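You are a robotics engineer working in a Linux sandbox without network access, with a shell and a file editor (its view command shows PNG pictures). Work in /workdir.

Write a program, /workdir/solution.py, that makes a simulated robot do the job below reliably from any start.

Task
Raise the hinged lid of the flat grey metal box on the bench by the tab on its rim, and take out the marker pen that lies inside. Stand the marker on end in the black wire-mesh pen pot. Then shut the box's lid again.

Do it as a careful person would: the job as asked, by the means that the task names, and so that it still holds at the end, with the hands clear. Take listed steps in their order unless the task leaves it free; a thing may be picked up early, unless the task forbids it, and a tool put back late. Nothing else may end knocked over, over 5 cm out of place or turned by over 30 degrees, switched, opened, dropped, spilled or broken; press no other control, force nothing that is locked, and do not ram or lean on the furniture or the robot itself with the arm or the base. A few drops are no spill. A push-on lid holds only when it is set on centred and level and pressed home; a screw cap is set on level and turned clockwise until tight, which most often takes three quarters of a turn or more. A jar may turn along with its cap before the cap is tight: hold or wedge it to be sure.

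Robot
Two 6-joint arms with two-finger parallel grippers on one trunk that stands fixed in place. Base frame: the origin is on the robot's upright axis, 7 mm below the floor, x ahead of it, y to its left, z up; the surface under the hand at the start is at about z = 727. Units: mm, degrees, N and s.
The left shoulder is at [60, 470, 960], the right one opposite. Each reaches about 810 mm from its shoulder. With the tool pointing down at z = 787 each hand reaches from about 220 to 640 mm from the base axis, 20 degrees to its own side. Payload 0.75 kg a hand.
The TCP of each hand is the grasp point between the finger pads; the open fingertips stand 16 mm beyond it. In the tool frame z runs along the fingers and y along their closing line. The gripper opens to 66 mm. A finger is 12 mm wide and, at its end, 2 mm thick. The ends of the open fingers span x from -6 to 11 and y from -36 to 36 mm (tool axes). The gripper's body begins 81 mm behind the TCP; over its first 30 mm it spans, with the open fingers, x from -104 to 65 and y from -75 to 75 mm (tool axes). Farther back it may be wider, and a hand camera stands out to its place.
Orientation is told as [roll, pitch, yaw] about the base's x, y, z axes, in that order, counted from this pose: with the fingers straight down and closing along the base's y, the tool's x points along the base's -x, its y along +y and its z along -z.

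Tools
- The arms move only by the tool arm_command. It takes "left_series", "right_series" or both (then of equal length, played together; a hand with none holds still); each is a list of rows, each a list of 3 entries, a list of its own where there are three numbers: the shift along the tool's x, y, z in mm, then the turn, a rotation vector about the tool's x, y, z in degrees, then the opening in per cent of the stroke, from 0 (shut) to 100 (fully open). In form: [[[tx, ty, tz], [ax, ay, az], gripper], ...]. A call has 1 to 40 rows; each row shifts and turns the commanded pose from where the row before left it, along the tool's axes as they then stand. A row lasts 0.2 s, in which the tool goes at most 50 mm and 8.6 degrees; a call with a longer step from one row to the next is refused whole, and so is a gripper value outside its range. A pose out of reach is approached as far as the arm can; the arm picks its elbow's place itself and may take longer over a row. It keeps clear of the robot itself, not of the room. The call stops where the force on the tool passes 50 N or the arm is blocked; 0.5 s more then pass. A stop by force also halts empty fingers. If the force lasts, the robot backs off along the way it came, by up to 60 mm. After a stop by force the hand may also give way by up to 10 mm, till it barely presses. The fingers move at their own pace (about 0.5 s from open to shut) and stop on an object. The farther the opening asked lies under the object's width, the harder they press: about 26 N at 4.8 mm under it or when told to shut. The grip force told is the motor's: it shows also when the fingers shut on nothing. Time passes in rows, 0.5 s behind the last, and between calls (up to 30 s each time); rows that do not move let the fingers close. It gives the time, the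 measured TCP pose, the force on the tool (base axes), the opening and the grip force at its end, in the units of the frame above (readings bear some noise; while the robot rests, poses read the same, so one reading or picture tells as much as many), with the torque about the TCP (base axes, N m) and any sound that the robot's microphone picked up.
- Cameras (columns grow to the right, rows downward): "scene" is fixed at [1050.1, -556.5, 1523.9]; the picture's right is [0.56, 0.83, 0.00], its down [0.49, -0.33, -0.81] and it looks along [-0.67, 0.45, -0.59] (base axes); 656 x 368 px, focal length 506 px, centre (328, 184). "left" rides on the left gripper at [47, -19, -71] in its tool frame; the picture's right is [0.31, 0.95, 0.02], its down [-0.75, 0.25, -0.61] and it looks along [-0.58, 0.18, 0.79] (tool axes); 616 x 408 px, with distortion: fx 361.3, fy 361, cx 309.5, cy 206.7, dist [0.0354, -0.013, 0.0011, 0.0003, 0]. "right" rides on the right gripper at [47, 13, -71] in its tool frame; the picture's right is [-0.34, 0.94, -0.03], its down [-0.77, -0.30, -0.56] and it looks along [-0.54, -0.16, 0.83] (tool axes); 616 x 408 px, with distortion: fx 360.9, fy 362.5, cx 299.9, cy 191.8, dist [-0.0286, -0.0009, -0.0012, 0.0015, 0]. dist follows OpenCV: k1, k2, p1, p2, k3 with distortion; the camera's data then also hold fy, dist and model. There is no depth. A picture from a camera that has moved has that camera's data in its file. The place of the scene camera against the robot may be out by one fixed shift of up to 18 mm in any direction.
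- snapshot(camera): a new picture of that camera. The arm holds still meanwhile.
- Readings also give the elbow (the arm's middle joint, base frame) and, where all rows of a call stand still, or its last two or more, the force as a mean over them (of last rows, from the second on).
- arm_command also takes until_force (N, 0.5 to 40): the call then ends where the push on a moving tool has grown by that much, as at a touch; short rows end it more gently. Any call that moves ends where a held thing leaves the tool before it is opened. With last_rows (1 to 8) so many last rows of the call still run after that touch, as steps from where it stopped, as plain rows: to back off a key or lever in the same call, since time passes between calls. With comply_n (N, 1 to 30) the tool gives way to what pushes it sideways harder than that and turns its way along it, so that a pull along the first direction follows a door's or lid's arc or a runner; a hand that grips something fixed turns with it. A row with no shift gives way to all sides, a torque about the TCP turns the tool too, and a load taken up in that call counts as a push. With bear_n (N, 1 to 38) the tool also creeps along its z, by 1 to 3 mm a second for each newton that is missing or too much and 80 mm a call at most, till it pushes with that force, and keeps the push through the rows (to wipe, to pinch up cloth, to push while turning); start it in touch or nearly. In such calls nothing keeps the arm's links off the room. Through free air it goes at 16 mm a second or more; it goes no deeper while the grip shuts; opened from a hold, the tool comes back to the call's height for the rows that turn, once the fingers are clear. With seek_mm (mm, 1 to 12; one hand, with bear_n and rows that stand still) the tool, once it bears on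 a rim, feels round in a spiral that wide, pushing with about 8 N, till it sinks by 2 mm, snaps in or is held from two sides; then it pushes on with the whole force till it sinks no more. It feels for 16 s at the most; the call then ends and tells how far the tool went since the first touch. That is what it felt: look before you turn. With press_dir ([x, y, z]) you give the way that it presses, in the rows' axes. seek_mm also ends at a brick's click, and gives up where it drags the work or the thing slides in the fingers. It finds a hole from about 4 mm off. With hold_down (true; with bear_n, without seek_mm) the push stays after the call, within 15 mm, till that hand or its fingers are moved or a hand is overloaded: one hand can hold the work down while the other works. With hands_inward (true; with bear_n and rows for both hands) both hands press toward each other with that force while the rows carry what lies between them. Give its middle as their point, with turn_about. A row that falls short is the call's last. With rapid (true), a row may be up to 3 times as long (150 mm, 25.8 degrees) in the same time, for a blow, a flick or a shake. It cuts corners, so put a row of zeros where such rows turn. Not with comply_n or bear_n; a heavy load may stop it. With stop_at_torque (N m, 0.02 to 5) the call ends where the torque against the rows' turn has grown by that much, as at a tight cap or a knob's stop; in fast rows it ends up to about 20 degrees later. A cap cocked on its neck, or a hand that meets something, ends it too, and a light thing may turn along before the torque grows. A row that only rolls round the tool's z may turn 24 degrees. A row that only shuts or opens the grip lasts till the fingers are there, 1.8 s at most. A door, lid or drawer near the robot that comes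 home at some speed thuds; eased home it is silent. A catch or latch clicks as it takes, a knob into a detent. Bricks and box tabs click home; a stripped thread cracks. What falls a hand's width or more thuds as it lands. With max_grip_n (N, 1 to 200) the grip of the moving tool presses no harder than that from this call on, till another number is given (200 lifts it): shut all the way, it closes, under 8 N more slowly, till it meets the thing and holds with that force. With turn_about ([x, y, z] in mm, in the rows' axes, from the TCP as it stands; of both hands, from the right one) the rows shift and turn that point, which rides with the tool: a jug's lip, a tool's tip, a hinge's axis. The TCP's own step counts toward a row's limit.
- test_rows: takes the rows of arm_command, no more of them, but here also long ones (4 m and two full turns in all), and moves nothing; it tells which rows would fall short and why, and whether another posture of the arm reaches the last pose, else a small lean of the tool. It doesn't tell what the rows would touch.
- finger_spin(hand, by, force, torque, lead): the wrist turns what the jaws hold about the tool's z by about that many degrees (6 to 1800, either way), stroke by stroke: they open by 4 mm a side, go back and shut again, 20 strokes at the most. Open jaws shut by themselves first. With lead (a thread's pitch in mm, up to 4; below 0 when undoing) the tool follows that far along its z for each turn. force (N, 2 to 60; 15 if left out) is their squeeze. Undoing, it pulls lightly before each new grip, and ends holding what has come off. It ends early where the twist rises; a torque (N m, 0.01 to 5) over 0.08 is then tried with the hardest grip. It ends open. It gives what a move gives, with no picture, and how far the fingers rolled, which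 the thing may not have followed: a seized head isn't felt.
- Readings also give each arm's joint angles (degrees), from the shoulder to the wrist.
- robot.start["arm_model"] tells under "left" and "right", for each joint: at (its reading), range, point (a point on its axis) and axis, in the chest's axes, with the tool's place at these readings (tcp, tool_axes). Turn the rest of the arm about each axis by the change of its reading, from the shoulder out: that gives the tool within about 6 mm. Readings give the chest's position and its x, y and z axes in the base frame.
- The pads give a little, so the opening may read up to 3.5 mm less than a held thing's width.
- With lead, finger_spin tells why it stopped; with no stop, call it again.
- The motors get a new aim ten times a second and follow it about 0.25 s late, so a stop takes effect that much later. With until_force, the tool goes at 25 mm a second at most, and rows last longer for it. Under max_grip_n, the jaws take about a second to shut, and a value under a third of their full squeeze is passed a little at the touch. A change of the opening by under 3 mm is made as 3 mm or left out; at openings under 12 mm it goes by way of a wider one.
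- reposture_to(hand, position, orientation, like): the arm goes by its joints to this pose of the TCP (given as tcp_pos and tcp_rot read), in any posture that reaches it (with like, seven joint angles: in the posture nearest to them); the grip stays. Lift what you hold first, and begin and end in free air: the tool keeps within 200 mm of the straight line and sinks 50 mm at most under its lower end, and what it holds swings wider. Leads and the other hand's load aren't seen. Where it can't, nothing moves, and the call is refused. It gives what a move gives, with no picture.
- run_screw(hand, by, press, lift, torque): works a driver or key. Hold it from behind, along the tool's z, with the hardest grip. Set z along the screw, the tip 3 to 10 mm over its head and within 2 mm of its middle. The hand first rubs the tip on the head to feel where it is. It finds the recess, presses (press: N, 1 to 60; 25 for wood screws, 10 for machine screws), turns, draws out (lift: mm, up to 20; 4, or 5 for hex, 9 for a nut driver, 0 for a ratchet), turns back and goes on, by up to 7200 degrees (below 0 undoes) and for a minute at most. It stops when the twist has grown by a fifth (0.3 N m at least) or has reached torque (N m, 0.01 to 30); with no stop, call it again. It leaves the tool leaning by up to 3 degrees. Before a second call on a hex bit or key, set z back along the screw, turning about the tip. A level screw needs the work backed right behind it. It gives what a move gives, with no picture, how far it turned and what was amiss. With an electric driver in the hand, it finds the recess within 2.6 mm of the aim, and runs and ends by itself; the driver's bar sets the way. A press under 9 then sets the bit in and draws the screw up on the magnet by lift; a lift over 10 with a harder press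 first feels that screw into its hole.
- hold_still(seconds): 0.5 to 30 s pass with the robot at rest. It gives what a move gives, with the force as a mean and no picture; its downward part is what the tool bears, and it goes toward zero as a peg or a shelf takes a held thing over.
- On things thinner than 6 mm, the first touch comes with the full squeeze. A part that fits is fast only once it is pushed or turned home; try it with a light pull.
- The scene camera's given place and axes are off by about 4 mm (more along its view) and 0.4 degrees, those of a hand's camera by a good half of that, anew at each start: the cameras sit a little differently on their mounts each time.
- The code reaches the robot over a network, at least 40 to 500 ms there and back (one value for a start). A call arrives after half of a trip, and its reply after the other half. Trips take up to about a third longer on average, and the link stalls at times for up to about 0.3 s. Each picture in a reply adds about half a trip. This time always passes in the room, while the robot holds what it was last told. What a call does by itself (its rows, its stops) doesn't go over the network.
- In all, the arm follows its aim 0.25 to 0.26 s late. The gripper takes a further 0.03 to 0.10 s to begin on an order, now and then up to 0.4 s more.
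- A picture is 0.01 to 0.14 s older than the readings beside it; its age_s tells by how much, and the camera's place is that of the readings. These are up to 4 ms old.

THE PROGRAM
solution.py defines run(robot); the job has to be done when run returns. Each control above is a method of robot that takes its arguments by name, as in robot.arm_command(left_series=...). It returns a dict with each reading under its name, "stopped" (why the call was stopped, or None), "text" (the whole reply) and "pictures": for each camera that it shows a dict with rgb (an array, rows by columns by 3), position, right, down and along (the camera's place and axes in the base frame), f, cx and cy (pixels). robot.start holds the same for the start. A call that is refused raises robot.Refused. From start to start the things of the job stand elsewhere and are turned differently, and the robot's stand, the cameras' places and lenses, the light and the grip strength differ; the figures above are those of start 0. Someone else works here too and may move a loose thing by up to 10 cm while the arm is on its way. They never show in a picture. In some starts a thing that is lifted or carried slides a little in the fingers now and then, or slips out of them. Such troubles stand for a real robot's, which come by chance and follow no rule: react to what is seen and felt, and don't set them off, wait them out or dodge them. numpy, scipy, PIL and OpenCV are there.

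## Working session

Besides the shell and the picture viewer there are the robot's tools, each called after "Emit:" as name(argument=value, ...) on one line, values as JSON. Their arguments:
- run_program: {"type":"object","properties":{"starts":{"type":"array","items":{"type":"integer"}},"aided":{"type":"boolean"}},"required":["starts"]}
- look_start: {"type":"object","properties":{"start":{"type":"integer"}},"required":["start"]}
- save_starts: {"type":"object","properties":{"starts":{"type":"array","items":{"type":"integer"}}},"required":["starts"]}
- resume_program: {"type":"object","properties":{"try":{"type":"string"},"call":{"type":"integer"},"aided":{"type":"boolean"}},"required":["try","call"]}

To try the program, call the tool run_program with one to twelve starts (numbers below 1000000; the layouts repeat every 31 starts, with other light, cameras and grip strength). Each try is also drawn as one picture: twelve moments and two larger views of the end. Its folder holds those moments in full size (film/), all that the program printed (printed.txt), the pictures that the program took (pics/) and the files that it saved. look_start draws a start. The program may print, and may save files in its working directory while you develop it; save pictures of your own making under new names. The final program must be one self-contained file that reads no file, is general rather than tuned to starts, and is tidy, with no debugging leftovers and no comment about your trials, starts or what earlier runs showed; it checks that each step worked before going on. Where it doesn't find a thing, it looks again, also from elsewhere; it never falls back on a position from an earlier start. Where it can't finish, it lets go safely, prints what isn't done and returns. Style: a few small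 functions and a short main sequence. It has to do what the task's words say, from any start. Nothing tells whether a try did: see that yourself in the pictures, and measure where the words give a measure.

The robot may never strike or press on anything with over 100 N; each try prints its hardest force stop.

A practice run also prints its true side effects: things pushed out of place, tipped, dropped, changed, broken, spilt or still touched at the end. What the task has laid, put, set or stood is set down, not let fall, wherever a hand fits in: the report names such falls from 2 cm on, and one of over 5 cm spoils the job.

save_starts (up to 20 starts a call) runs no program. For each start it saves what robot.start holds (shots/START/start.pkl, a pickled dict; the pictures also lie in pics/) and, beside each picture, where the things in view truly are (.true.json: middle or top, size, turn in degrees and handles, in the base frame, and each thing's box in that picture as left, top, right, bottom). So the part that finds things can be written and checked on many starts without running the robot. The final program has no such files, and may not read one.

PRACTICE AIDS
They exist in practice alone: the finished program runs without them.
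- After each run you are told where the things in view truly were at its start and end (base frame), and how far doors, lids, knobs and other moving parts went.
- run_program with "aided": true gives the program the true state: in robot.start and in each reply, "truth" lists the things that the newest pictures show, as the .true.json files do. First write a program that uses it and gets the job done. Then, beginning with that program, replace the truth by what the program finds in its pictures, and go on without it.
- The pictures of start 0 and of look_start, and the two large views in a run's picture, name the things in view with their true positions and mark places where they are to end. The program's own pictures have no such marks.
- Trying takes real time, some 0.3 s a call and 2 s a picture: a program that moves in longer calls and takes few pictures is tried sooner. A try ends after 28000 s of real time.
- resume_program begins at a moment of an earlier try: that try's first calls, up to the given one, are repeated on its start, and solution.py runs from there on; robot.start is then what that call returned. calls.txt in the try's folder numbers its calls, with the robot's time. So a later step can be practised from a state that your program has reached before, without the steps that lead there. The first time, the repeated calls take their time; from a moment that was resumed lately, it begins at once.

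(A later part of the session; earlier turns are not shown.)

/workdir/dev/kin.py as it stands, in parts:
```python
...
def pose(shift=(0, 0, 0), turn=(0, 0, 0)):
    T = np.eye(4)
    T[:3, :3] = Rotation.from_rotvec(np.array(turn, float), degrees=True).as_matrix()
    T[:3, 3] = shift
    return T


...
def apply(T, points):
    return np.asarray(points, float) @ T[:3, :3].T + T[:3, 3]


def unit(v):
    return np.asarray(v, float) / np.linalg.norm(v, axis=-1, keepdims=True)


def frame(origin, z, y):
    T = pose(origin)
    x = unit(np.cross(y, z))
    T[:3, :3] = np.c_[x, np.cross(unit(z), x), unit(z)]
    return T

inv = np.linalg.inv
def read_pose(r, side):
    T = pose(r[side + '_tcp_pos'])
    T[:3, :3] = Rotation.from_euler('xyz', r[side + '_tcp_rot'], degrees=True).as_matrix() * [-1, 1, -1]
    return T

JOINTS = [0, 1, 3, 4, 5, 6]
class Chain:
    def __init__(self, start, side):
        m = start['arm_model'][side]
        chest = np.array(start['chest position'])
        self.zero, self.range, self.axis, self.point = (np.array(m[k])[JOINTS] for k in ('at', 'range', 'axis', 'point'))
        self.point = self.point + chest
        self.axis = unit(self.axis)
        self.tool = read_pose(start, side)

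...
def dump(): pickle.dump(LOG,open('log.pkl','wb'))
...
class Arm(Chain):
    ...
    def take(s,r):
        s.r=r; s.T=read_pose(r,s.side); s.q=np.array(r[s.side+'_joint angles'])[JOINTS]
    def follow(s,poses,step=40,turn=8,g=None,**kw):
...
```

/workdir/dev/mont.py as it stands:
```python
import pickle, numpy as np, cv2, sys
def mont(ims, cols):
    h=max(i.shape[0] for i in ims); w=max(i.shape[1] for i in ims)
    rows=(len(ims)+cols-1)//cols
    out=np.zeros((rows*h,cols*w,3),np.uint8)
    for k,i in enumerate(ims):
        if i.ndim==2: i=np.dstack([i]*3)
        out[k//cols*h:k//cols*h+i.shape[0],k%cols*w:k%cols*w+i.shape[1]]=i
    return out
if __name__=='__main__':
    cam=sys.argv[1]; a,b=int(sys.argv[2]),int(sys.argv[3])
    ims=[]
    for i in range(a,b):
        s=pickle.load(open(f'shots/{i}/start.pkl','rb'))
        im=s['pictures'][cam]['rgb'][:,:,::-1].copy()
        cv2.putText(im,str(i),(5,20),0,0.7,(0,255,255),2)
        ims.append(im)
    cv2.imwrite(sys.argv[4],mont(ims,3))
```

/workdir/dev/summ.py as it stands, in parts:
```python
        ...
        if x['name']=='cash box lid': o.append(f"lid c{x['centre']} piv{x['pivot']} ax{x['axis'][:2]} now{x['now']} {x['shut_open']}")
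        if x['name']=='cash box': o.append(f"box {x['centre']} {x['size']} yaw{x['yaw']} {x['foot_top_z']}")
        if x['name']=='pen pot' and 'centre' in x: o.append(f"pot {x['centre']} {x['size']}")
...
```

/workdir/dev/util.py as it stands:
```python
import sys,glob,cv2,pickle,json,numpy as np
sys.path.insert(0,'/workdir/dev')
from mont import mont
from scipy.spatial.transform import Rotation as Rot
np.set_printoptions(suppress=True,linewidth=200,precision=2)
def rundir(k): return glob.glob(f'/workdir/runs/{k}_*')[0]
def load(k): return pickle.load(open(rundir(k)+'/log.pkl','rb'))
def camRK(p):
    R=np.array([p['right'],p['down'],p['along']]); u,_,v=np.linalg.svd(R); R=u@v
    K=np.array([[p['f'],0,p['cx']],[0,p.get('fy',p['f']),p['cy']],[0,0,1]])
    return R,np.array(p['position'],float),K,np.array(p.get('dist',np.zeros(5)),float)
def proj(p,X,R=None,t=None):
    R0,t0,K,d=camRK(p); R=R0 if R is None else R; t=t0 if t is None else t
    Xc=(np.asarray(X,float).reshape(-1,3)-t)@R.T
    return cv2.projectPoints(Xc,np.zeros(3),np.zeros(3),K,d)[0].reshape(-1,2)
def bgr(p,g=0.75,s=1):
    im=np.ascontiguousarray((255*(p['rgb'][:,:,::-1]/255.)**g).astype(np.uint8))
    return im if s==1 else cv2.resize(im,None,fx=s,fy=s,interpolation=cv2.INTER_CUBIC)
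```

Emit:
run_program(starts=[0,7,13], aided=true)

```text
start 0: the program ran to its end; ended at 220 s after 101 calls; force stops 0; side effects: none; picture: runs/004_start0/film.png
truly, at the start (base frame, mm): cash box lid middle [415.0, 23.0, 800.0], turned to -0.0 degrees (shut 0.0, open 105.0); pen pot top [349.0, -207.0, 731.0], turned -8.0 degrees; cash box middle [419.0, 23.0, 753.0], turned -87.0 degrees; pen pot middle [349.0, -207.0, 776.0], turned -8.0 degrees; orange carrying handle middle [462.0, -368.0, 797.0], turned to -0.0 degrees (shut 0.0, open 95.0); craft case lid middle [453.0, -374.0, 786.0], turned to -0.0 degrees (shut 0.0, open 112.0); orange clasp middle [407.0, -405.0, 770.0], turned to -0.0 degrees (shut 0.0, open 80.0); craft case middle [452.0, -375.0, 753.0], turned -56.0 degrees; card trimming middle [583.0, -278.0, 729.0], turned 71.0 degrees; beige film offcut middle [573.0, -304.0, 727.0], its own corners [[564.0, -291.0, 727.0], [570.0, -320.0, 727.0], [583.0, -317.0, 727.0], [577.0, -288.0, 727.0]], 100% lying open; coral blossom sprig middle [699.0, -10.0, 765.0], turned -11.0 degrees; card trimming middle [600.0, -265.0, 729.0], turned 36.0 degrees; piece of cardboard middle [688.0, 228.0, 728.0], turned -89.0 degrees; white blossom sprig middle [719.0, 65.0, 764.0], turned 57.0 degrees; pink film offcut middle [580.0, -335.0, 727.0], its own corners [[573.0, -328.0, 727.0], [576.0, -344.0, 727.0], [587.0, -342.0, 727.0], [583.0, -326.0, 727.0]], 100% lying open; card trimming middle [599.0, -302.0, 729.0], turned -15.0 degrees
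truly, at the end (base frame, mm): cash box lid middle [415.0, 23.0, 800.0], turned to -0.0 degrees (shut 0.0, open 105.0); pen pot top [349.0, -207.0, 731.0], turned -8.0 degrees; orange carrying handle middle [462.0, -368.0, 797.0], turned to -0.0 degrees (shut 0.0, open 95.0); craft case lid middle [453.0, -374.0, 786.0], turned to -0.0 degrees (shut 0.0, open 112.0); orange clasp middle [407.0, -405.0, 770.0], turned to -0.0 degrees (shut 0.0, open 80.0); craft case middle [452.0, -375.0, 753.0], turned -56.0 degrees; pen pot middle [349.0, -207.0, 776.0], turned -8.0 degrees; cream film offcut middle [586.0, -356.0, 732.0], its own corners [[600.0, -356.0, 729.0], [579.0, -346.0, 732.0], [578.0, -351.0, 739.0], [599.0, -360.0, 737.0]], 86% lying open; pink film offcut middle [580.0, -335.0, 727.0], its own corners [[573.0, -328.0, 727.0], [576.0, -344.0, 727.0], [587.0, -342.0, 727.0], [583.0, -326.0, 727.0]], 100% lying open; card trimming middle [596.0, -385.0, 729.0], turned 84.0 degrees; sealed wafer carton middle [691.0, 419.0, 798.0], turned -106.0 degrees
truly, parts that move: cash box lid turns from 0 (shut) to 105 (open) degrees: -0 at the start, -0 to -0 on the way, -0 at the end; orange carrying handle turns from 0 (shut) to 95 (open) degrees: -0 at the start, -0 to -0 on the way, -0 at the end; craft case lid turns from 0 (shut) to 112 (open) degrees: -0 at the start, -0 to -0 on the way, -0 at the end; orange clasp turns from 0 (shut) to 80 (open) degrees: -0 at the start, -0 to -0 on the way, -0 at the end
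 right cmd [ 315.9 -247.7 1171.2] dp [ 3.5  1.2 -2.8] dR [-0.1  0.8 -0.3] F [12.8, 8.8, 12.9] w 65.9 q [ 36.2 -11.6  83.8   7.8  90.8 -61.7]
167.9 right cmd [341.6 -54.6 996. ] dp [ 1.  -3.8  1.2] dR [-0.1 -0.2  0.3] F [-14.3, -18.6, -7.0] w 65.9 q [52.  29.7 59.7  8.8 91.2 -7.4]
171.3 right cmd [ 319.2 -164.   885.9] dp [ 0.4  1.7 -8. ] dR [-0.6  1.   0.5] F [12.2, 9.5, -4.5] w 65.9 q [ 39.1   7.9 123.9  43.3  33.2 -80.4]
175.8 right cmd [ 396.7  -63.5 1063.7] dp [ 0.5 -1.   0.3] dR [ 0.3  0.2 -0. ] F [-12.5, -23.2, -10.5] w 65.9 q [  60.2   29.6   50.9  -27.1   91.6 -105.3]
179.1 right cmd [ 385.3 -170.6  982.8] dp [ 0.5  0.9 -7.8] dR [-0.9  0.7  0.1] F [10.9, 12.9, -0.2] w 65.9 q [  46.4   -1.9  118.2  -19.2   26.3 -107.1]
187.2 right cmd [357.  -59.6 994.7] dp [-0.4 -3.7 -0.2] dR [-0.2 -0.4  0.2] F [-9.0, -11.7, -3.8] w 65.9 q [ 50.1   8.8  98.7  15.3  39.1 113. ]
194.7 right cmd [ 347.6 -170.1  933. ] dp [-0.   1.2 -7.7] dR [-0.5  0.8 -0.3] F [11.3, 10.9, -1.6] w 65.9 q [ 45.9   0.4 122.7   1.8  25.8 -87. ]
198.6 right cmd [ 326.7 -178.7  955.6] dp [ 0.5  1.5 -6. ] dR [-0.6  0.2  0.4] F [12.2, 10.4, -2.4] w 65.9 q [ 38.7  -4.2 123.9  32.3  35.2 -40.2]
202.3 right cmd [ 414.4  -92.  1046.3] dp [ 0.4 -1.7  1. ] dR [ 0.4 -0.1 -0. ] F [-20.5, -20.7, -13.8] w 65.9 q [ 47.   32.9  44.1  -1.   99.6 -65.2]
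204.2 right cmd [395.3 -74.8 960.5] dp [  1.6  -0.7 -14.4] dR [-1.2  1.1 -0.5] F [14.3, 18.6, 0.6] w 65.9 q [ 52.1  25.4  77.2  -7.6  65.1 -69.8]
206.3 right cmd [ 283.2 -164.9 1178.4] dp [  3.8   5.3 -11.8] dR [-1.2  0.6  0.4] F [0.8, -1.7, -9.3] w 65.9 q [ 62.    4.4  65.4 -16.4 104.6 -65.3]
208.7 right cmd [ 392.  -140.6  971.3] dp [-0.9  0.3  7.3] dR [ 0.3 -0.8  0.1] F [1.8, 2.1, 6.1] w 65.9 q [ 42.5  12.2  91.4   6.3  61.  -68. ]
210.5 right cmd [ 336.6 -130.4  980.9] dp [ 2.7 -1.5 -9.6] dR [-1.1  0.8  0.3] F [13.4, 11.7, 1.8] w 65.9 q [ 43.    7.2 101.3  19.9  56.9 -52.8]
212.4 right cmd [ 367.4 -187.  1016. ] dp [  0.2  -0.3 -13.6] dR [-0.8  1.6 -0.1] F [-0.3, 1.0, -9.9] w 65.9 q [ 39.5   2.1 100.3   7.4  62.1 -70.3]
213.7 right cmd [ 349.8 -192.1 1011.6] dp [  0.   -1.1 -11.1] dR [-0.6  0.8 -0. ] F [-2.1, -3.2, -8.8] w 65.9 q [ 47.1   2.1  99.9  -7.5  67.6 -58.1]
215.8 right cmd [ 392.9 -120.4  996.9] dp [-2.2 -3.3  0.4] dR [-0.4  0.1  0.1] F [-12.6, -11.7, -2.7] w 65.9 q [ 44.8  11.2  90.    4.3  59.1 -97.7]
220.1 right cmd [ 365.2 -416.1 1120.7] dp [ 4.9  0.2 -6.5] dR [0.5 0.6 0.7] F [13.4, 2.4, 7.2] w 65.9 q [  9.3 -14.   95.3   0.9  89.2   8.8]

start 7: the program ran to its end; ended at 224 s after 101 calls; force stops 0; side effects: none; picture: runs/004_start7/film.png
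truly, at the start (base frame, mm): cash box lid middle [420.0, 18.0, 801.0], turned to -0.0 degrees (shut 0.0, open 105.0); pen pot top [333.0, -219.0, 731.0], turned -107.0 degrees; pen pot middle [333.0, -219.0, 776.0], turned -107.0 degrees; cash box middle [424.0, 18.0, 753.0], turned -91.0 degrees; orange carrying handle middle [402.0, -403.0, 797.0], turned to -0.0 degrees (shut 0.0, open 95.0); orange clasp middle [347.0, -367.0, 770.0], turned to -0.0 degrees (shut 0.0, open 80.0); craft case lid middle [393.0, -398.0, 786.0], turned to -0.0 degrees (shut 0.0, open 112.0); craft case middle [391.0, -396.0, 753.0], turned -124.0 degrees; card trimming middle [529.0, -311.0, 729.0], turned 61.0 degrees; beige film offcut middle [516.0, -334.0, 727.0], its own corners [[508.0, -320.0, 727.0], [509.0, -349.0, 727.0], [523.0, -349.0, 727.0], [522.0, -319.0, 727.0]], 100% lying open; card trimming middle [549.0, -301.0, 729.0], turned 25.0 degrees; pink film offcut middle [516.0, -366.0, 727.0], its own corners [[510.0, -358.0, 727.0], [511.0, -375.0, 727.0], [522.0, -374.0, 727.0], [521.0, -358.0, 727.0]], 100% lying open; card trimming middle [541.0, -337.0, 729.0], turned -25.0 degrees; card trimming middle [556.0, -325.0, 729.0], turned -57.0 degrees; green film offcut middle [556.0, -332.0, 728.0], its own corners [[540.0, -312.0, 728.0], [545.0, -354.0, 727.0], [571.0, -353.0, 729.0], [567.0, -309.0, 727.0]], 100% lying open; cream film offcut middle [519.0, -388.0, 732.0], its own corners [[532.0, -390.0, 729.0], [513.0, -377.0, 732.0], [512.0, -382.0, 739.0], [530.0, -394.0, 737.0]], 86% lying open
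truly, at the end (base frame, mm): cash box lid middle [420.0, 18.0, 801.0], turned to -0.0 degrees (shut 0.0, open 105.0); pen pot top [333.0, -219.0, 731.0], turned -107.0 degrees; orange carrying handle middle [402.0, -403.0, 797.0], turned to -0.0 degrees (shut 0.0, open 95.0); craft case lid middle [393.0, -398.0, 786.0], turned to -0.0 degrees (shut 0.0, open 112.0); orange clasp middle [347.0, -367.0, 770.0], turned to -0.0 degrees (shut 0.0, open 80.0); craft case middle [391.0, -396.0, 753.0], turned -124.0 degrees; pen pot middle [333.0, -219.0, 776.0], turned -107.0 degrees; cream film offcut middle [519.0, -388.0, 732.0], its own corners [[532.0, -390.0, 729.0], [513.0, -377.0, 732.0], [512.0, -382.0, 739.0], [530.0, -394.0, 737.0]], 86% lying open; card trimming middle [522.0, -418.0, 729.0], turned 73.0 degrees; pink film offcut middle [516.0, -366.0, 727.0], its own corners [[510.0, -358.0, 727.0], [511.0, -375.0, 727.0], [522.0, -374.0, 727.0], [521.0, -358.0, 727.0]], 100% lying open; card trimming middle [529.0, -396.0, 729.0], turned -21.0 degrees; card trimming middle [534.0, -420.0, 729.0], turned 51.0 degrees; card trimming middle [529.0, -371.0, 729.0], turned -28.0 degrees; beige film offcut middle [516.0, -334.0, 727.0], its own corners [[508.0, -320.0, 727.0], [509.0, -349.0, 727.0], [523.0, -349.0, 727.0], [522.0, -319.0, 727.0]], 100% lying open; dark grey film offcut middle [543.0, -461.0, 727.0], its own corners [[532.0, -440.0, 727.0], [532.0, -482.0, 727.0], [554.0, -482.0, 727.0], [554.0, -440.0, 727.0]], 100% lying open; card trimming middle [551.0, -391.0, 730.0], turned -80.0 degrees
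truly, parts that move: cash box lid turns from 0 (shut) to 105 (open) degrees: -0 at the start, -0 to -0 on the way, -0 at the end; orange carrying handle turns from 0 (shut) to 95 (open) degrees: -0 at the start, -0 to -0 on the way, -0 at the end; orange clasp turns from 0 (shut) to 80 (open) degrees: -0 at the start, -0 to -0 on the way, -0 at the end; craft case lid turns from 0 (shut) to 112 (open) degrees: -0 at the start, -0 to -0 on the way, -0 at the end
6  -3.9 123.3  32.   35.5 -39.5]
163.9 right cmd [ 325.4 -179.9 1066. ] dp [ 0.4 -1.2  0.6] dR [ 0.3 -0.3  0.2] F [-10.3, -10.3, -7.6] w 66.0 q [42.7  8.8 78.2  9.2 96.7 -8.2]
166.8 right cmd [ 414.6  -91.8 1046.2] dp [ 2.1 -1.6  1.5] dR [-0.1 -0.1 -0.5] F [-17.5, -18.3, -10.1] w 66.0 q [ 47.1  33.8  42.4  -1.5 100.6 -65. ]
168.7 right cmd [395.6 -74.6 960.5] dp [  2.   -0.4 -11.4] dR [-1.4  1.  -0.3] F [13.0, 16.7, 0.7] w 66.0 q [ 52.2  25.5  76.6  -7.9  65.7 -70. ]
170.3 right cmd [ 392.3 -140.4  971.2] dp [ 1.8  3.  -7.8] dR [-0.9  0.4  0.3] F [10.7, 10.0, -0.5] w 66.0 q [ 42.6  14.7  90.5   6.1  60.9 -68. ]
171.6 right cmd [ 367.7 -186.8 1016. ] dp [ 4.7  5.4 -4.9] dR [-0.6  0.3  0.1] F [10.5, 9.9, 1.4] w 66.0 q [ 40.1   2.5  98.3   6.4  62.4 -69.7]
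172.9 right cmd [ 350.  -191.9 1011.6] dp [ 2.7  2.  -4.5] dR [-0.3  0.4  0. ] F [5.0, 4.3, -2.6] w 66.0 q [ 47.3   2.3  98.4  -7.8  68.4 -58.2]
179.4 right cmd [282.1 -20.3 944. ] dp [ 3.  -0.7  7. ] dR [ 0.1 -1.   0.2] F [1.5, 1.3, 6.3] w 66.0 q [ 63.6  11.1 104.4  -1.   29.2 113.1]
187.4 right cmd [ 393.2 -120.2  996.9] dp [-1.4 -0.6  0.4] dR [-0.  -0.1  0. ] F [-11.0, -8.4, -3.9] w 66.0 q [ 45.   11.5  89.7   4.2  58.6 -97.5]
194.9 right cmd [305.9  13.1 985.2] dp [ 2.2 -0.   4.9] dR [ 0.1 -1.   0.3] F [1.5, 1.4, 5.5] w 66.0 q [ 61.3  13.7  94.9   8.   31.  103.7]
197.3 right cmd [ 264.4  -32.5 1004.8] dp [ 1.2 -1.7  1.4] dR [ 0.3 -0.3 -0.5] F [-7.5, -14.6, -6.6] w 66.0 q [61.9 17.4 77.9  7.1 74.4 64.1]
200.8 right cmd [ 332.7 -163.3  962.8] dp [ 1.8  0.8 -5.4] dR [-0.9  0.7  0.2] F [9.4, 10.8, 0.3] w 66.0 q [ 46.6  -1.6 116.2   5.3  39.3 -18.6]
202.9 right cmd [354.  -39.1 905.8] dp [ 1.6 -2.8  1. ] dR [ 0.  -0.  -0.1] F [-5.8, -15.5, -1.3] w 66.0 q [ 63.   26.5  85.9 -25.   54.5   1.6]
207.6 right cmd [ 263.2  -66.4 1207.1] dp [  1.    4.5 -13.4] dR [-1.9 -0.1  0.5] F [0.0, 0.9, -8.7] w 66.0 q [ 62.7   6.1  60.4   1.8  86.7 118.8]
213.7 right cmd [ 346.2 -192.4 1042.6] dp [ 3.2  1.3 -5.6] dR [-0.8  0.8 -0. ] F [12.1, 9.7, 4.6] w 66.0 q [ 36.3   1.   95.3  16.1  73.8 -37. ]
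216.7 right cmd [ 486.2 -104.9 1024.4] dp [ 1.8 -0.6  1.3] dR [ 0.2  0.1 -0.2] F [-17.8, -17.0, -9.1] w 66.0 q [ 41.9  35.7  44.4  -4.1  87.4 -99.7]
219.8 right cmd [ 296.9 -146.9 1024.7] dp [ 4.3  1.  -3.9] dR [-1.   0.1  0.1] F [7.7, 10.1, 3.1] w 66.0 q [ 57.8  -5.9 108.3 -11.2  53.8 -33.1]
224.1 right cmd [ 365.3 -416.2 1120.6] dp [ 2.9  2.  -8.1] dR [0.2 1.1 0.5] F [0.6, 0.5, -7.1] w 66.0 q [ 10.  -14.   95.5   0.4  89.6   9.5]

start 13: the program ran to its end; ended at 246 s after 102 calls; force stops 0; side effects: none; picture: runs/004_start13/film.png
truly, at the start (base frame, mm): cash box lid middle [399.0, 43.0, 799.0], turned to -0.0 degrees (shut 0.0, open 105.0); pen pot top [360.0, -224.0, 732.0], turned -21.0 degrees; cash box middle [403.0, 42.0, 753.0], turned -102.0 degrees; pen pot middle [360.0, -224.0, 777.0], turned -21.0 degrees; orange clasp middle [377.0, -372.0, 771.0], turned to -0.0 degrees (shut 0.0, open 80.0); orange carrying handle middle [436.0, -402.0, 798.0], turned to -0.0 degrees (shut 0.0, open 95.0); craft case lid middle [426.0, -397.0, 787.0], turned to -0.0 degrees (shut 0.0, open 112.0); craft case middle [425.0, -396.0, 754.0], turned -117.0 degrees; card trimming middle [535.0, -308.0, 729.0], turned 66.0 degrees; piece of cardboard middle [719.0, 177.0, 729.0], turned -91.0 degrees; card trimming middle [554.0, -297.0, 730.0], turned 30.0 degrees; beige film offcut middle [523.0, -333.0, 728.0], its own corners [[515.0, -319.0, 728.0], [518.0, -348.0, 728.0], [532.0, -346.0, 728.0], [528.0, -317.0, 728.0]], 100% lying open; white blossom sprig middle [706.0, 19.0, 765.0], turned 52.0 degrees; coral blossom sprig middle [678.0, -53.0, 766.0], turned -17.0 degrees; card trimming middle [549.0, -334.0, 730.0],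 turned -18.0 degrees; card trimming middle [562.0, -320.0, 730.0], turned -52.0 degrees
truly, at the end (base frame, mm): cash box lid middle [399.0, 43.0, 799.0], turned to -0.0 degrees (shut 0.0, open 105.0); pen pot top [360.0, -224.0, 732.0], turned -21.0 degrees; orange carrying handle middle [436.0, -402.0, 798.0], turned to -0.0 degrees (shut 0.0, open 95.0); craft case lid middle [426.0, -397.0, 787.0], turned to -0.0 degrees (shut 0.0, open 112.0); orange clasp middle [377.0, -372.0, 771.0], turned to -0.0 degrees (shut 0.0, open 80.0); craft case middle [425.0, -396.0, 754.0], turned -117.0 degrees; pen pot middle [360.0, -224.0, 777.0], turned -21.0 degrees; cream film offcut middle [531.0, -385.0, 733.0], its own corners [[545.0, -386.0, 730.0], [524.0, -375.0, 733.0], [523.0, -381.0, 740.0], [543.0, -390.0, 738.0]], 86% lying open; pink film offcut middle [526.0, -364.0, 728.0], its own corners [[520.0, -357.0, 728.0], [522.0, -373.0, 728.0], [533.0, -372.0, 728.0], [531.0, -355.0, 728.0]], 100% lying open; card trimming middle [537.0, -415.0, 730.0], turned 78.0 degrees; card trimming middle [542.0, -393.0, 730.0], turned -16.0 degrees; beige film offcut middle [523.0, -333.0, 728.0], its own corners [[515.0, -319.0, 728.0], [518.0, -348.0, 728.0], [532.0, -346.0, 728.0], [528.0, -317.0, 728.0]], 100% lying open; card trimming middle [540.0, -368.0, 730.0], turned -24.0 degrees; card trimming middle [549.0, -416.0, 730.0], turned 56.0 degrees; card trimming middle [563.0, -386.0, 731.0], turned -75.0 degrees; card trimming middle [564.0, -384.0, 731.0], turned -2.0 degrees
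truly, parts that move: cash box lid turns from 0 (shut) to 105 (open) degrees: -0 at the start, -0 to -0 on the way, -0 at the end; orange clasp turns from 0 (shut) to 80 (open) degrees: -0 at the start, -0 to -0 on the way, -0 at the end; orange carrying handle turns from 0 (shut) to 95 (open) degrees: -0 at the start, -0 to -0 on the way, -0 at the end; craft case lid turns from 0 (shut) to 112 (open) degrees: -0 at the start, -0 to -0 on the way, -0 at the end
.8 91.7 -7.3]
180.8 right cmd [ 319.4 -163.4  885.9] dp [-0.5  4.  -3.7] dR [-0.5  1.1  0.4] F [12.1, 9.3, -3.8] w 66.0 q [ 39.6   7.6 123.5  42.5  33.4 -79.1]
184.8 right cmd [ 266.1 -170.2 1213.5] dp [ 2.4  4.1 -9.6] dR [-0.7  0.6  0.1] F [-0.1, -1.4, -10.1] w 66.0 q [ 58.6   0.1  62.4  -5.9 105.2 -59.9]
192.4 right cmd [ 358.2   -8.8 1010. ] dp [-1.8  1.6  7.4] dR [ 0.5 -0.7  0.7] F [-0.7, 0.4, 4.4] w 66.0 q [ 49.5  13.9  92.5  38.9  37.  117.2]
201.4 right cmd [ 396.3  -63.2 1063.4] dp [-0.4 -1.2  1.6] dR [ 0.5 -0.2 -0.3] F [-12.0, -23.2, -11.2] w 66.0 q [  60.5   29.3   51.5  -27.5   91.4 -104.6]
206.2 right cmd [323.3   8.8 950.8] dp [ 2. -0.  7.] dR [ 0.4 -0.7  0. ] F [1.6, 2.4, 5.5] w 66.0 q [ 64.6  35.4  57.9 -10.1  79.7  -7.3]
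208.8 right cmd [ 297.1  -65.6 1090.1] dp [  0.9   5.  -14.3] dR [-1.7  0.4 -0.1] F [-2.2, -2.0, -10.5] w 66.0 q [ 59.7  30.2  43.3   0.5 111.2 -21.5]
212.0 right cmd [308.3  16.2 894.8] dp [-0.2  1.6  7.1] dR [ 0.5 -0.8  0.8] F [3.2, 5.5, 5.1] w 66.0 q [58.5 39.1 62.3 13.  74.4 34.7]
217.6 right cmd [ 347.5 -169.4  933. ] dp [-1.2  3.3 -5.1] dR [-0.4  0.6  0.1] F [10.0, 11.2, -0.1] w 66.0 q [ 46.4   0.1 122.4   1.4  25.9 -86.5]
221.6 right cmd [ 414.2  -91.5 1046.3] dp [ 0.5 -1.   1.9] dR [ 0.3 -0.1  0.2] F [-19.3, -21.4, -12.9] w 66.0 q [ 47.2  33.3  43.3  -1.  100.1 -65.5]
224.1 right cmd [395.2 -74.2 960.4] dp [  1.9   0.4 -12. ] dR [-1.2  1.  -0.5] F [14.6, 17.4, 0.6] w 66.0 q [ 52.3  25.5  76.6  -7.8  65.4 -69.7]
226.9 right cmd [ 283.  -164.4 1178.2] dp [  3.    4.2 -10.9] dR [-1.2  0.5  0.2] F [-0.3, -1.4, -10.2] w 66.0 q [ 62.1   4.2  65.6 -16.5 104.6 -64.9]
229.9 right cmd [ 392.  -140.   971.2] dp [-1.1  0.3  8. ] dR [ 0.3 -0.6  0.2] F [2.3, 3.4, 7.5] w 66.0 q [ 42.5  12.3  91.1   6.4  61.2 -68.2]
232.4 right cmd [ 336.7 -129.8  980.9] dp [ 2.8 -0.6 -7. ] dR [-0.8  0.4  0.5] F [12.4, 11.0, 1.5] w 66.0 q [ 43.1   7.  101.1  19.9  56.7 -52.9]
234.9 right cmd [ 367.4 -186.4 1016. ] dp [ -2.9   0.4 -10.5] dR [-0.6  1.4 -0.1] F [-0.6, -0.6, -8.5] w 66.0 q [ 39.9   1.5 100.5   7.2  62.1 -69.9]
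237.7 right cmd [ 284.3 -212.6 1161.7] dp [ 3.1  1.1 -8.4] dR [-0.5  0.9  0.1] F [-0.4, -0.9, -9.8] w 66.0 q [ 49.3  -2.3  74.7  -1.1 104.5 -52. ]
240.7 right cmd [ 392.7 -119.9  996.9] dp [-1.8  1.3  8.3] dR [ 0.5 -0.5 -0.1] F [1.7, 3.7, 7.5] w 66.0 q [ 45.2  11.   88.9   4.3  59.3 -97.1]
245.6 right cmd [ 365.5 -416.1 1120.6] dp [ 4.2  0.7 -3. ] dR [0.7 0.3 0.8] F [12.6, 2.8, 7.7] w 66.0 q [  9.4 -14.2  94.8   1.   89.5   8.7]
```

```bash
cd /workdir; cat > dev/t4.py <<'E'
from util import *
from kin import *
def S(i): return pickle.load(open(f'/workdir/shots/{i}/start.pkl','rb'))
def campose(p):
    R,t,_,_=camRK(p); C=np.eye(4); C[:3,:3]=R.T; C[:3,3]=t; return C
ims=[]
for i,side in [(0,'right'),(2,'right'),(9,'right'),(0,'left'),(9,'left'),(14,'left')]:
    s=S(i); p=s['pictures'][side]; T=read_pose(s,side); im=bgr(p,0.5)
    for sg in (-1,1):
        tip=[(2.5+x,sg*(33+y),16) for x,y in [(-3.5,0),(3.5,0),(3.5,1),(-3.5,1)]]
        root=[(2.5+x,sg*(33+y),-45) for x,y in [(-24,2),(24,2),(24,20),(-24,20)]]
        a=proj(p,apply(T,tip)); 
        for k in range(4):
            pts=proj(p,apply(T,np.linspace(tip[k],root[k],20)))
            cv2.polylines(im,[pts.round().astype(np.int32)],False,(0,255,0) if k<2 else (0,0,255))
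        cv2.polylines(im,[a.round().astype(np.int32)],True,(0,255,255))
    ims.append(im)
cv2.imwrite('/workdir/view/a.png',mont(ims,3))
E
python3 dev/t4.py
```

```text
(no output)
```

View /workdir/view/a.png

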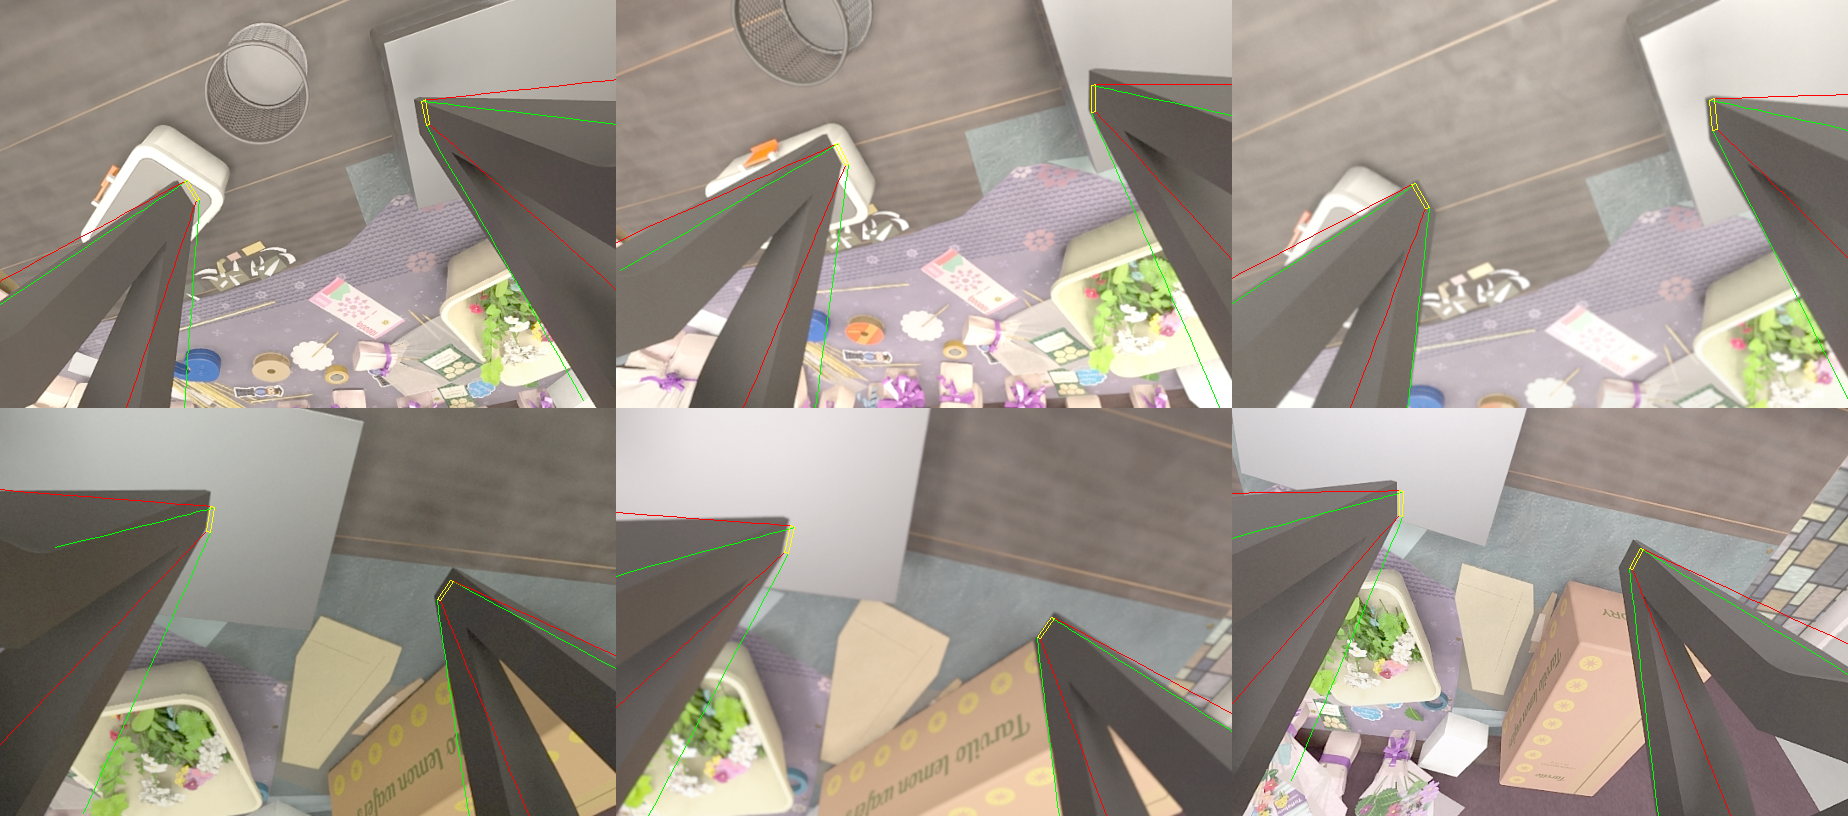

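```bash
cd /workdir; cat > dev/vis0.py <<'E'
from kin import *
BINS=12
def finger(sign,width,grow=0):
    return np.array([(3+sx*(half+grow),sign*(width/2+y),z) for half,ys,z in ((4,(-grow,1.5+grow),16+grow),(24,(1-grow,20+grow),-45)) for y in ys for sx in (-1,1)])
class View:
    def __init__(s,pic):
        s.rgb=pic['rgb']; s.camera=frame(pic['position'],pic['along'],pic['down'])
        s.f=np.array([pic['f'],pic.get('fy',pic['f'])]); s.c=np.array([pic['cx'],pic['cy']]); s.dist=np.array(pic.get('dist',np.zeros(5)),float)
        s.free=np.zeros(s.rgb.shape[:2],np.uint8); s.free[3:-3,3:-3]=1
        im=cv2.GaussianBlur(np.log(s.rgb.astype(np.float32)+25),(0,0),0.9)
        gx,gy=cv2.Sobel(im,-1,1,0)/8,cv2.Sobel(im,-1,0,1)/8
        s.tensor=np.dstack([(gx*gx).mean(2),(gx*gy).mean(2),(gy*gy).mean(2)])
        s._maps={}
    def project(s,X):
        xy=X[...,:2]/np.maximum(X[...,2:],1); r2=np.minimum((xy**2).sum(-1,keepdims=True),2)
        k1,k2,p1,p2,_=s.dist; t=np.array([p2,p1])
        return (xy*(1+k1*r2+k2*r2*r2+2*(xy@t)[...,None])+r2*t)*s.f+s.c
    def hide(s,X):
        cv2.fillConvexPoly(s.free,cv2.convexHull(s.project(X).astype(np.int32)),0)
    def maps(s,reach):
        if 0 not in s._maps:
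            xx,xy,yy=np.moveaxis(cv2.GaussianBlur(s.tensor,(0,0),0.8),2,0)
            level=cv2.GaussianBlur(np.sqrt(xx+yy),(0,0),5)+0.004
            out=[]
            for a in np.arange(BINS)*np.pi/BINS:
                e=np.sqrt(np.maximum((yy-xx)*np.cos(2*a)-2*xy*np.sin(2*a)-0.6*(xx+yy),0)/0.4)
                out.append(np.minimum(e/level/2,1)**2)
            s._maps[0]=np.array(out,np.float32)
        if reach not in s._maps:
            k=cv2.getStructuringElement(cv2.MORPH_ELLIPSE,(2*reach+1,)*2)
            s._maps[reach]=np.array([cv2.GaussianBlur(cv2.dilate(m*s.free,k),(0,0),reach*.6) for m in s._maps[0]])
        return s._maps[reach]
    def support(s,E,reach,blind=0.3):
        p=s.project(E); d=p[...,1,:]-p[...,0,:]
        b=np.rint(np.arctan2(d[...,1],d[...,0])*BINS/np.pi).astype(int)%BINS
        h,w=s.free.shape; x=np.rint(p[...,0,0].clip(0,w-1)).astype(int); y=np.rint(p[...,0,1].clip(0,h-1)).astype(int)
        return np.where(s.free[y,x],s.maps(reach)[b,y,x],blind)
    def snap_to_edges(s,E,reach):
        p=s.project(E); n=unit(p[:,1]-p[:,0]+1e-9)@[[0,1],[-1,0]]
        t=np.arange(-reach,reach+.01,.25); at=(p[:,:1]+t[:,None]*n[:,None]).astype(np.float32)
        g=cv2.remap(s.tensor,at,None,cv2.INTER_CUBIC); free=cv2.remap(s.free,at,None,cv2.INTER_NEAREST).all(1)
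        across=np.einsum('ntk,nk->nt',g,np.c_[n[:,0]**2,2*n[:,0]*n[:,1],n[:,1]**2])
        e=np.sqrt(np.maximum(across-4*(g[...,0]+g[...,2]-across),0))
        k=(e*np.exp(-(t/reach)**2*.7)).argmax(1); best=e[np.arange(len(k)),k]
        w=free*np.minimum(best/0.03,1)*(k>0)*(k<len(t)-1)
        return at[np.arange(len(k)),k],n*w[:,None]
def cuboid_edges(lo,hi,spacing):
    out=[]
    for a in range(3):
        n=max(1,int((hi[a]-lo[a])/spacing)); t=lo[a]+(np.arange(n)+.5)/n*(hi[a]-lo[a])
        for u in (lo[a-1],hi[a-1]):
            for v in (lo[a-2],hi[a-2]):
                p=np.zeros((n,2,3)); p[...,a]=t[:,None]+[0,1]; p[...,a-1]=u; p[...,a-2]=v; out.append(p)
    return np.concatenate(out)
def behind(P,eye,lo,hi):
    d=eye-P+1e-9; a=(np.add(lo,.3)-P)/d; b=(np.subtract(hi,.3)-P)/d
    return np.maximum(np.minimum(a,b).max(-1),0)<np.minimum(np.maximum(a,b).min(-1),1)
def search(view,fn,k,rng,n=6000,levels=(12,6,3,1)):
    E0=fn(np.zeros(k)); J=np.array([(fn(e*.05)-E0)/.05 for e in np.eye(k)])
    px=(view.project(E0[:,0]+J[:,:,0]*.01)-view.project(E0[:,0])).reshape(k,-1)*100/np.sqrt(len(E0))
    u,sv,_=np.linalg.svd(px,full_matrices=False); J=np.tensordot(u.T,J,1)
    def score(z,r): return view.support(E0+np.tensordot(z,J,1),r).mean(-1)-0.004*(z**2).sum(-1)
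    z=rng.normal(size=(n,k))*1.2
    for r,keep in zip(levels,(60,30,12,4)):
        sc=score(z,r); o=np.argsort(-sc)[:keep]; z=z[o]
        for it in range(6):
            c=z[:,None]+rng.normal(size=(len(z),16,k))*np.minimum(.5*r/sv,.5); c[:,0]=z
            z=c[np.arange(len(z)),score(c,r).argmax(1)]
    return z[np.argsort(-score(z,1))]@u.T
def refine(view,fn,z):
    for reach in (5,3,2):
        at,n=view.snap_to_edges(fn(z),reach)
        def res(z):
            r=((view.project(fn(z)[:,0])-at)*n).sum(1)
            return np.r_[r/(1+r*r)**.35,z]
        z=least_squares(res,z,max_nfev=8).x
    return z
E
cat > dev/t5.py <<'E'
from util import *
from vis0 import *
import vis0
np.set_printoptions(precision=2)
def parts(x,sc):
    ox,oy,H,zl,tw,td,t0,t1=x
    return [(np.array(lo)*sc,np.array(hi)*sc) for lo,hi in [((-84,-125,0),(84,125,53)),((-84-ox,-125-oy,zl),(84+ox,125+oy,H)),((-84-ox-td,-tw,t0),(-84-ox+.0,tw,t1))]]
X0=[1.5,1.5,74.3,51,33,12,51,56]
def edges(x,sc): 
    o=[]
    for (lo,hi),(l0,h0),sp in zip(parts(x,sc),parts(X0,1),(25,10,6)):
        e=cuboid_edges(l0,h0,sp); o.append(lo+(e-l0)/(h0-l0)*(hi-lo))
    return np.concatenate(o)
if __name__=='__main__':
  rng=np.random.default_rng(0); out={}
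  for st in (0,7,13):
    L=pickle.load(open(f'/workdir/runs/004_start{st}/log.pkl','rb')); start=L[0][1]
    b=[t for t in start['truth'] if t['name']=='cash box'][0]; lid=[t for t in start['truth'] if t['name']=='cash box lid'][0]
    B=pose([*b['centre'][:2],b['foot_top_z'][0]],[0,0,b['yaw']+90]); sc=b['size'][0]/250
    ims=[]; out[st]=[]
    for l in L:
        if l[0]!='snap' or l[1]=='scene': continue
        side=l[1]; v=View(l[3]['pictures'][side]); T=read_pose(l[4],side); M=inv(T)@v.camera
        for sg in (-1,1): v.hide(apply(inv(M),finger(sg,66,3)))
        E=edges(X0,sc); eye=(inv(B)@v.camera)[:3,3]
        vis=~np.any([behind(E[:,0],eye,lo,hi) for lo,hi in parts(X0,sc)],0)
        def true(z): return pose(T[:3,3]+z[:3]*8,z[3:]*2.5)@pose(-T[:3,3])@T
        fn=lambda z: apply(inv(true(z)@M)@B,E[vis])
        t0=time.time(); z=search(v,lambda z:fn(z)[::2],6,rng); z=refine(v,fn,z[0])
        q=v.support(fn(z),1,np.nan); im=bgr(l[3]['pictures'][side])
        for p,qq in zip(v.project(fn(z)[:,0]),q):
            if np.isfinite(qq): cv2.circle(im,tuple(p.round().astype(int)),2,(0,int(255*qq),int(255*(1-qq))),-1)
        cv2.putText(im,'%.2f'%np.nanmean(q),(5,30),0,1,(0,255,255),2)
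        ims.append(cv2.resize(im,None,fx=.5,fy=.5,interpolation=cv2.INTER_AREA))
        out[st].append(dict(side=side,T=T,M=M,true=true(z),q=np.array(l[4][side+'_joint angles'])[JOINTS],score=np.nanmean(q),pic=l[3]['pictures'][side],B=B,sc=sc,vis=vis,z=z))
    cv2.imwrite(f'/workdir/view/f{st}.png',mont(ims[::2],6)); print(np.array([o['score'] for o in out[st]]),time.time()-t0)
  pickle.dump(out,open('/workdir/dev/cal.pkl','wb'))
E
python3 dev/t5.py
```

```text
[0.73 0.69 0.68 0.77 0.85 0.79 0.88 0.71 0.86 0.86 0.64 0.88 0.7  0.72 0.9  0.86 0.91 0.76 0.65 0.65 0.72 0.77 0.77 0.66 0.7  0.75 0.75 0.91 0.65 0.68 0.63 0.82 0.68 0.72 0.72 0.9  0.69 0.79 0.76 0.7  0.7  0.74 0.69 0.73 0.69 0.8  0.8  0.78] 0.4397568702697754
[0.72 0.69 0.61 0.67 0.74 0.73 0.83 0.78 0.76 0.86 0.86 0.84 0.75 0.75 0.79 0.79 0.84 0.69 0.69 0.71 0.68 0.73 0.63 0.76 0.7  0.77 0.7  0.84 0.72 0.75 0.79 0.63 0.61 0.85 0.8  0.71 0.74 0.73 0.68 0.81 0.74 0.66 0.59 0.55 0.71 0.71 0.8  0.66] 0.5046305656433105
[0.78 0.7  0.71 0.65 0.64 0.99 0.8  0.78 0.92 0.66 0.83 0.73 0.71 0.84 0.77 0.72 0.65 0.65 0.85 0.82 0.73 0.64 0.73 0.69 0.82 0.75 0.72 0.9  0.77 0.81 0.73 0.65 0.6  0.66 0.88 0.91 0.74 0.67 0.7  0.72 0.72 0.82 0.72 0.76 0.74 0.77 0.7  0.83] 0.4266681671142578
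```

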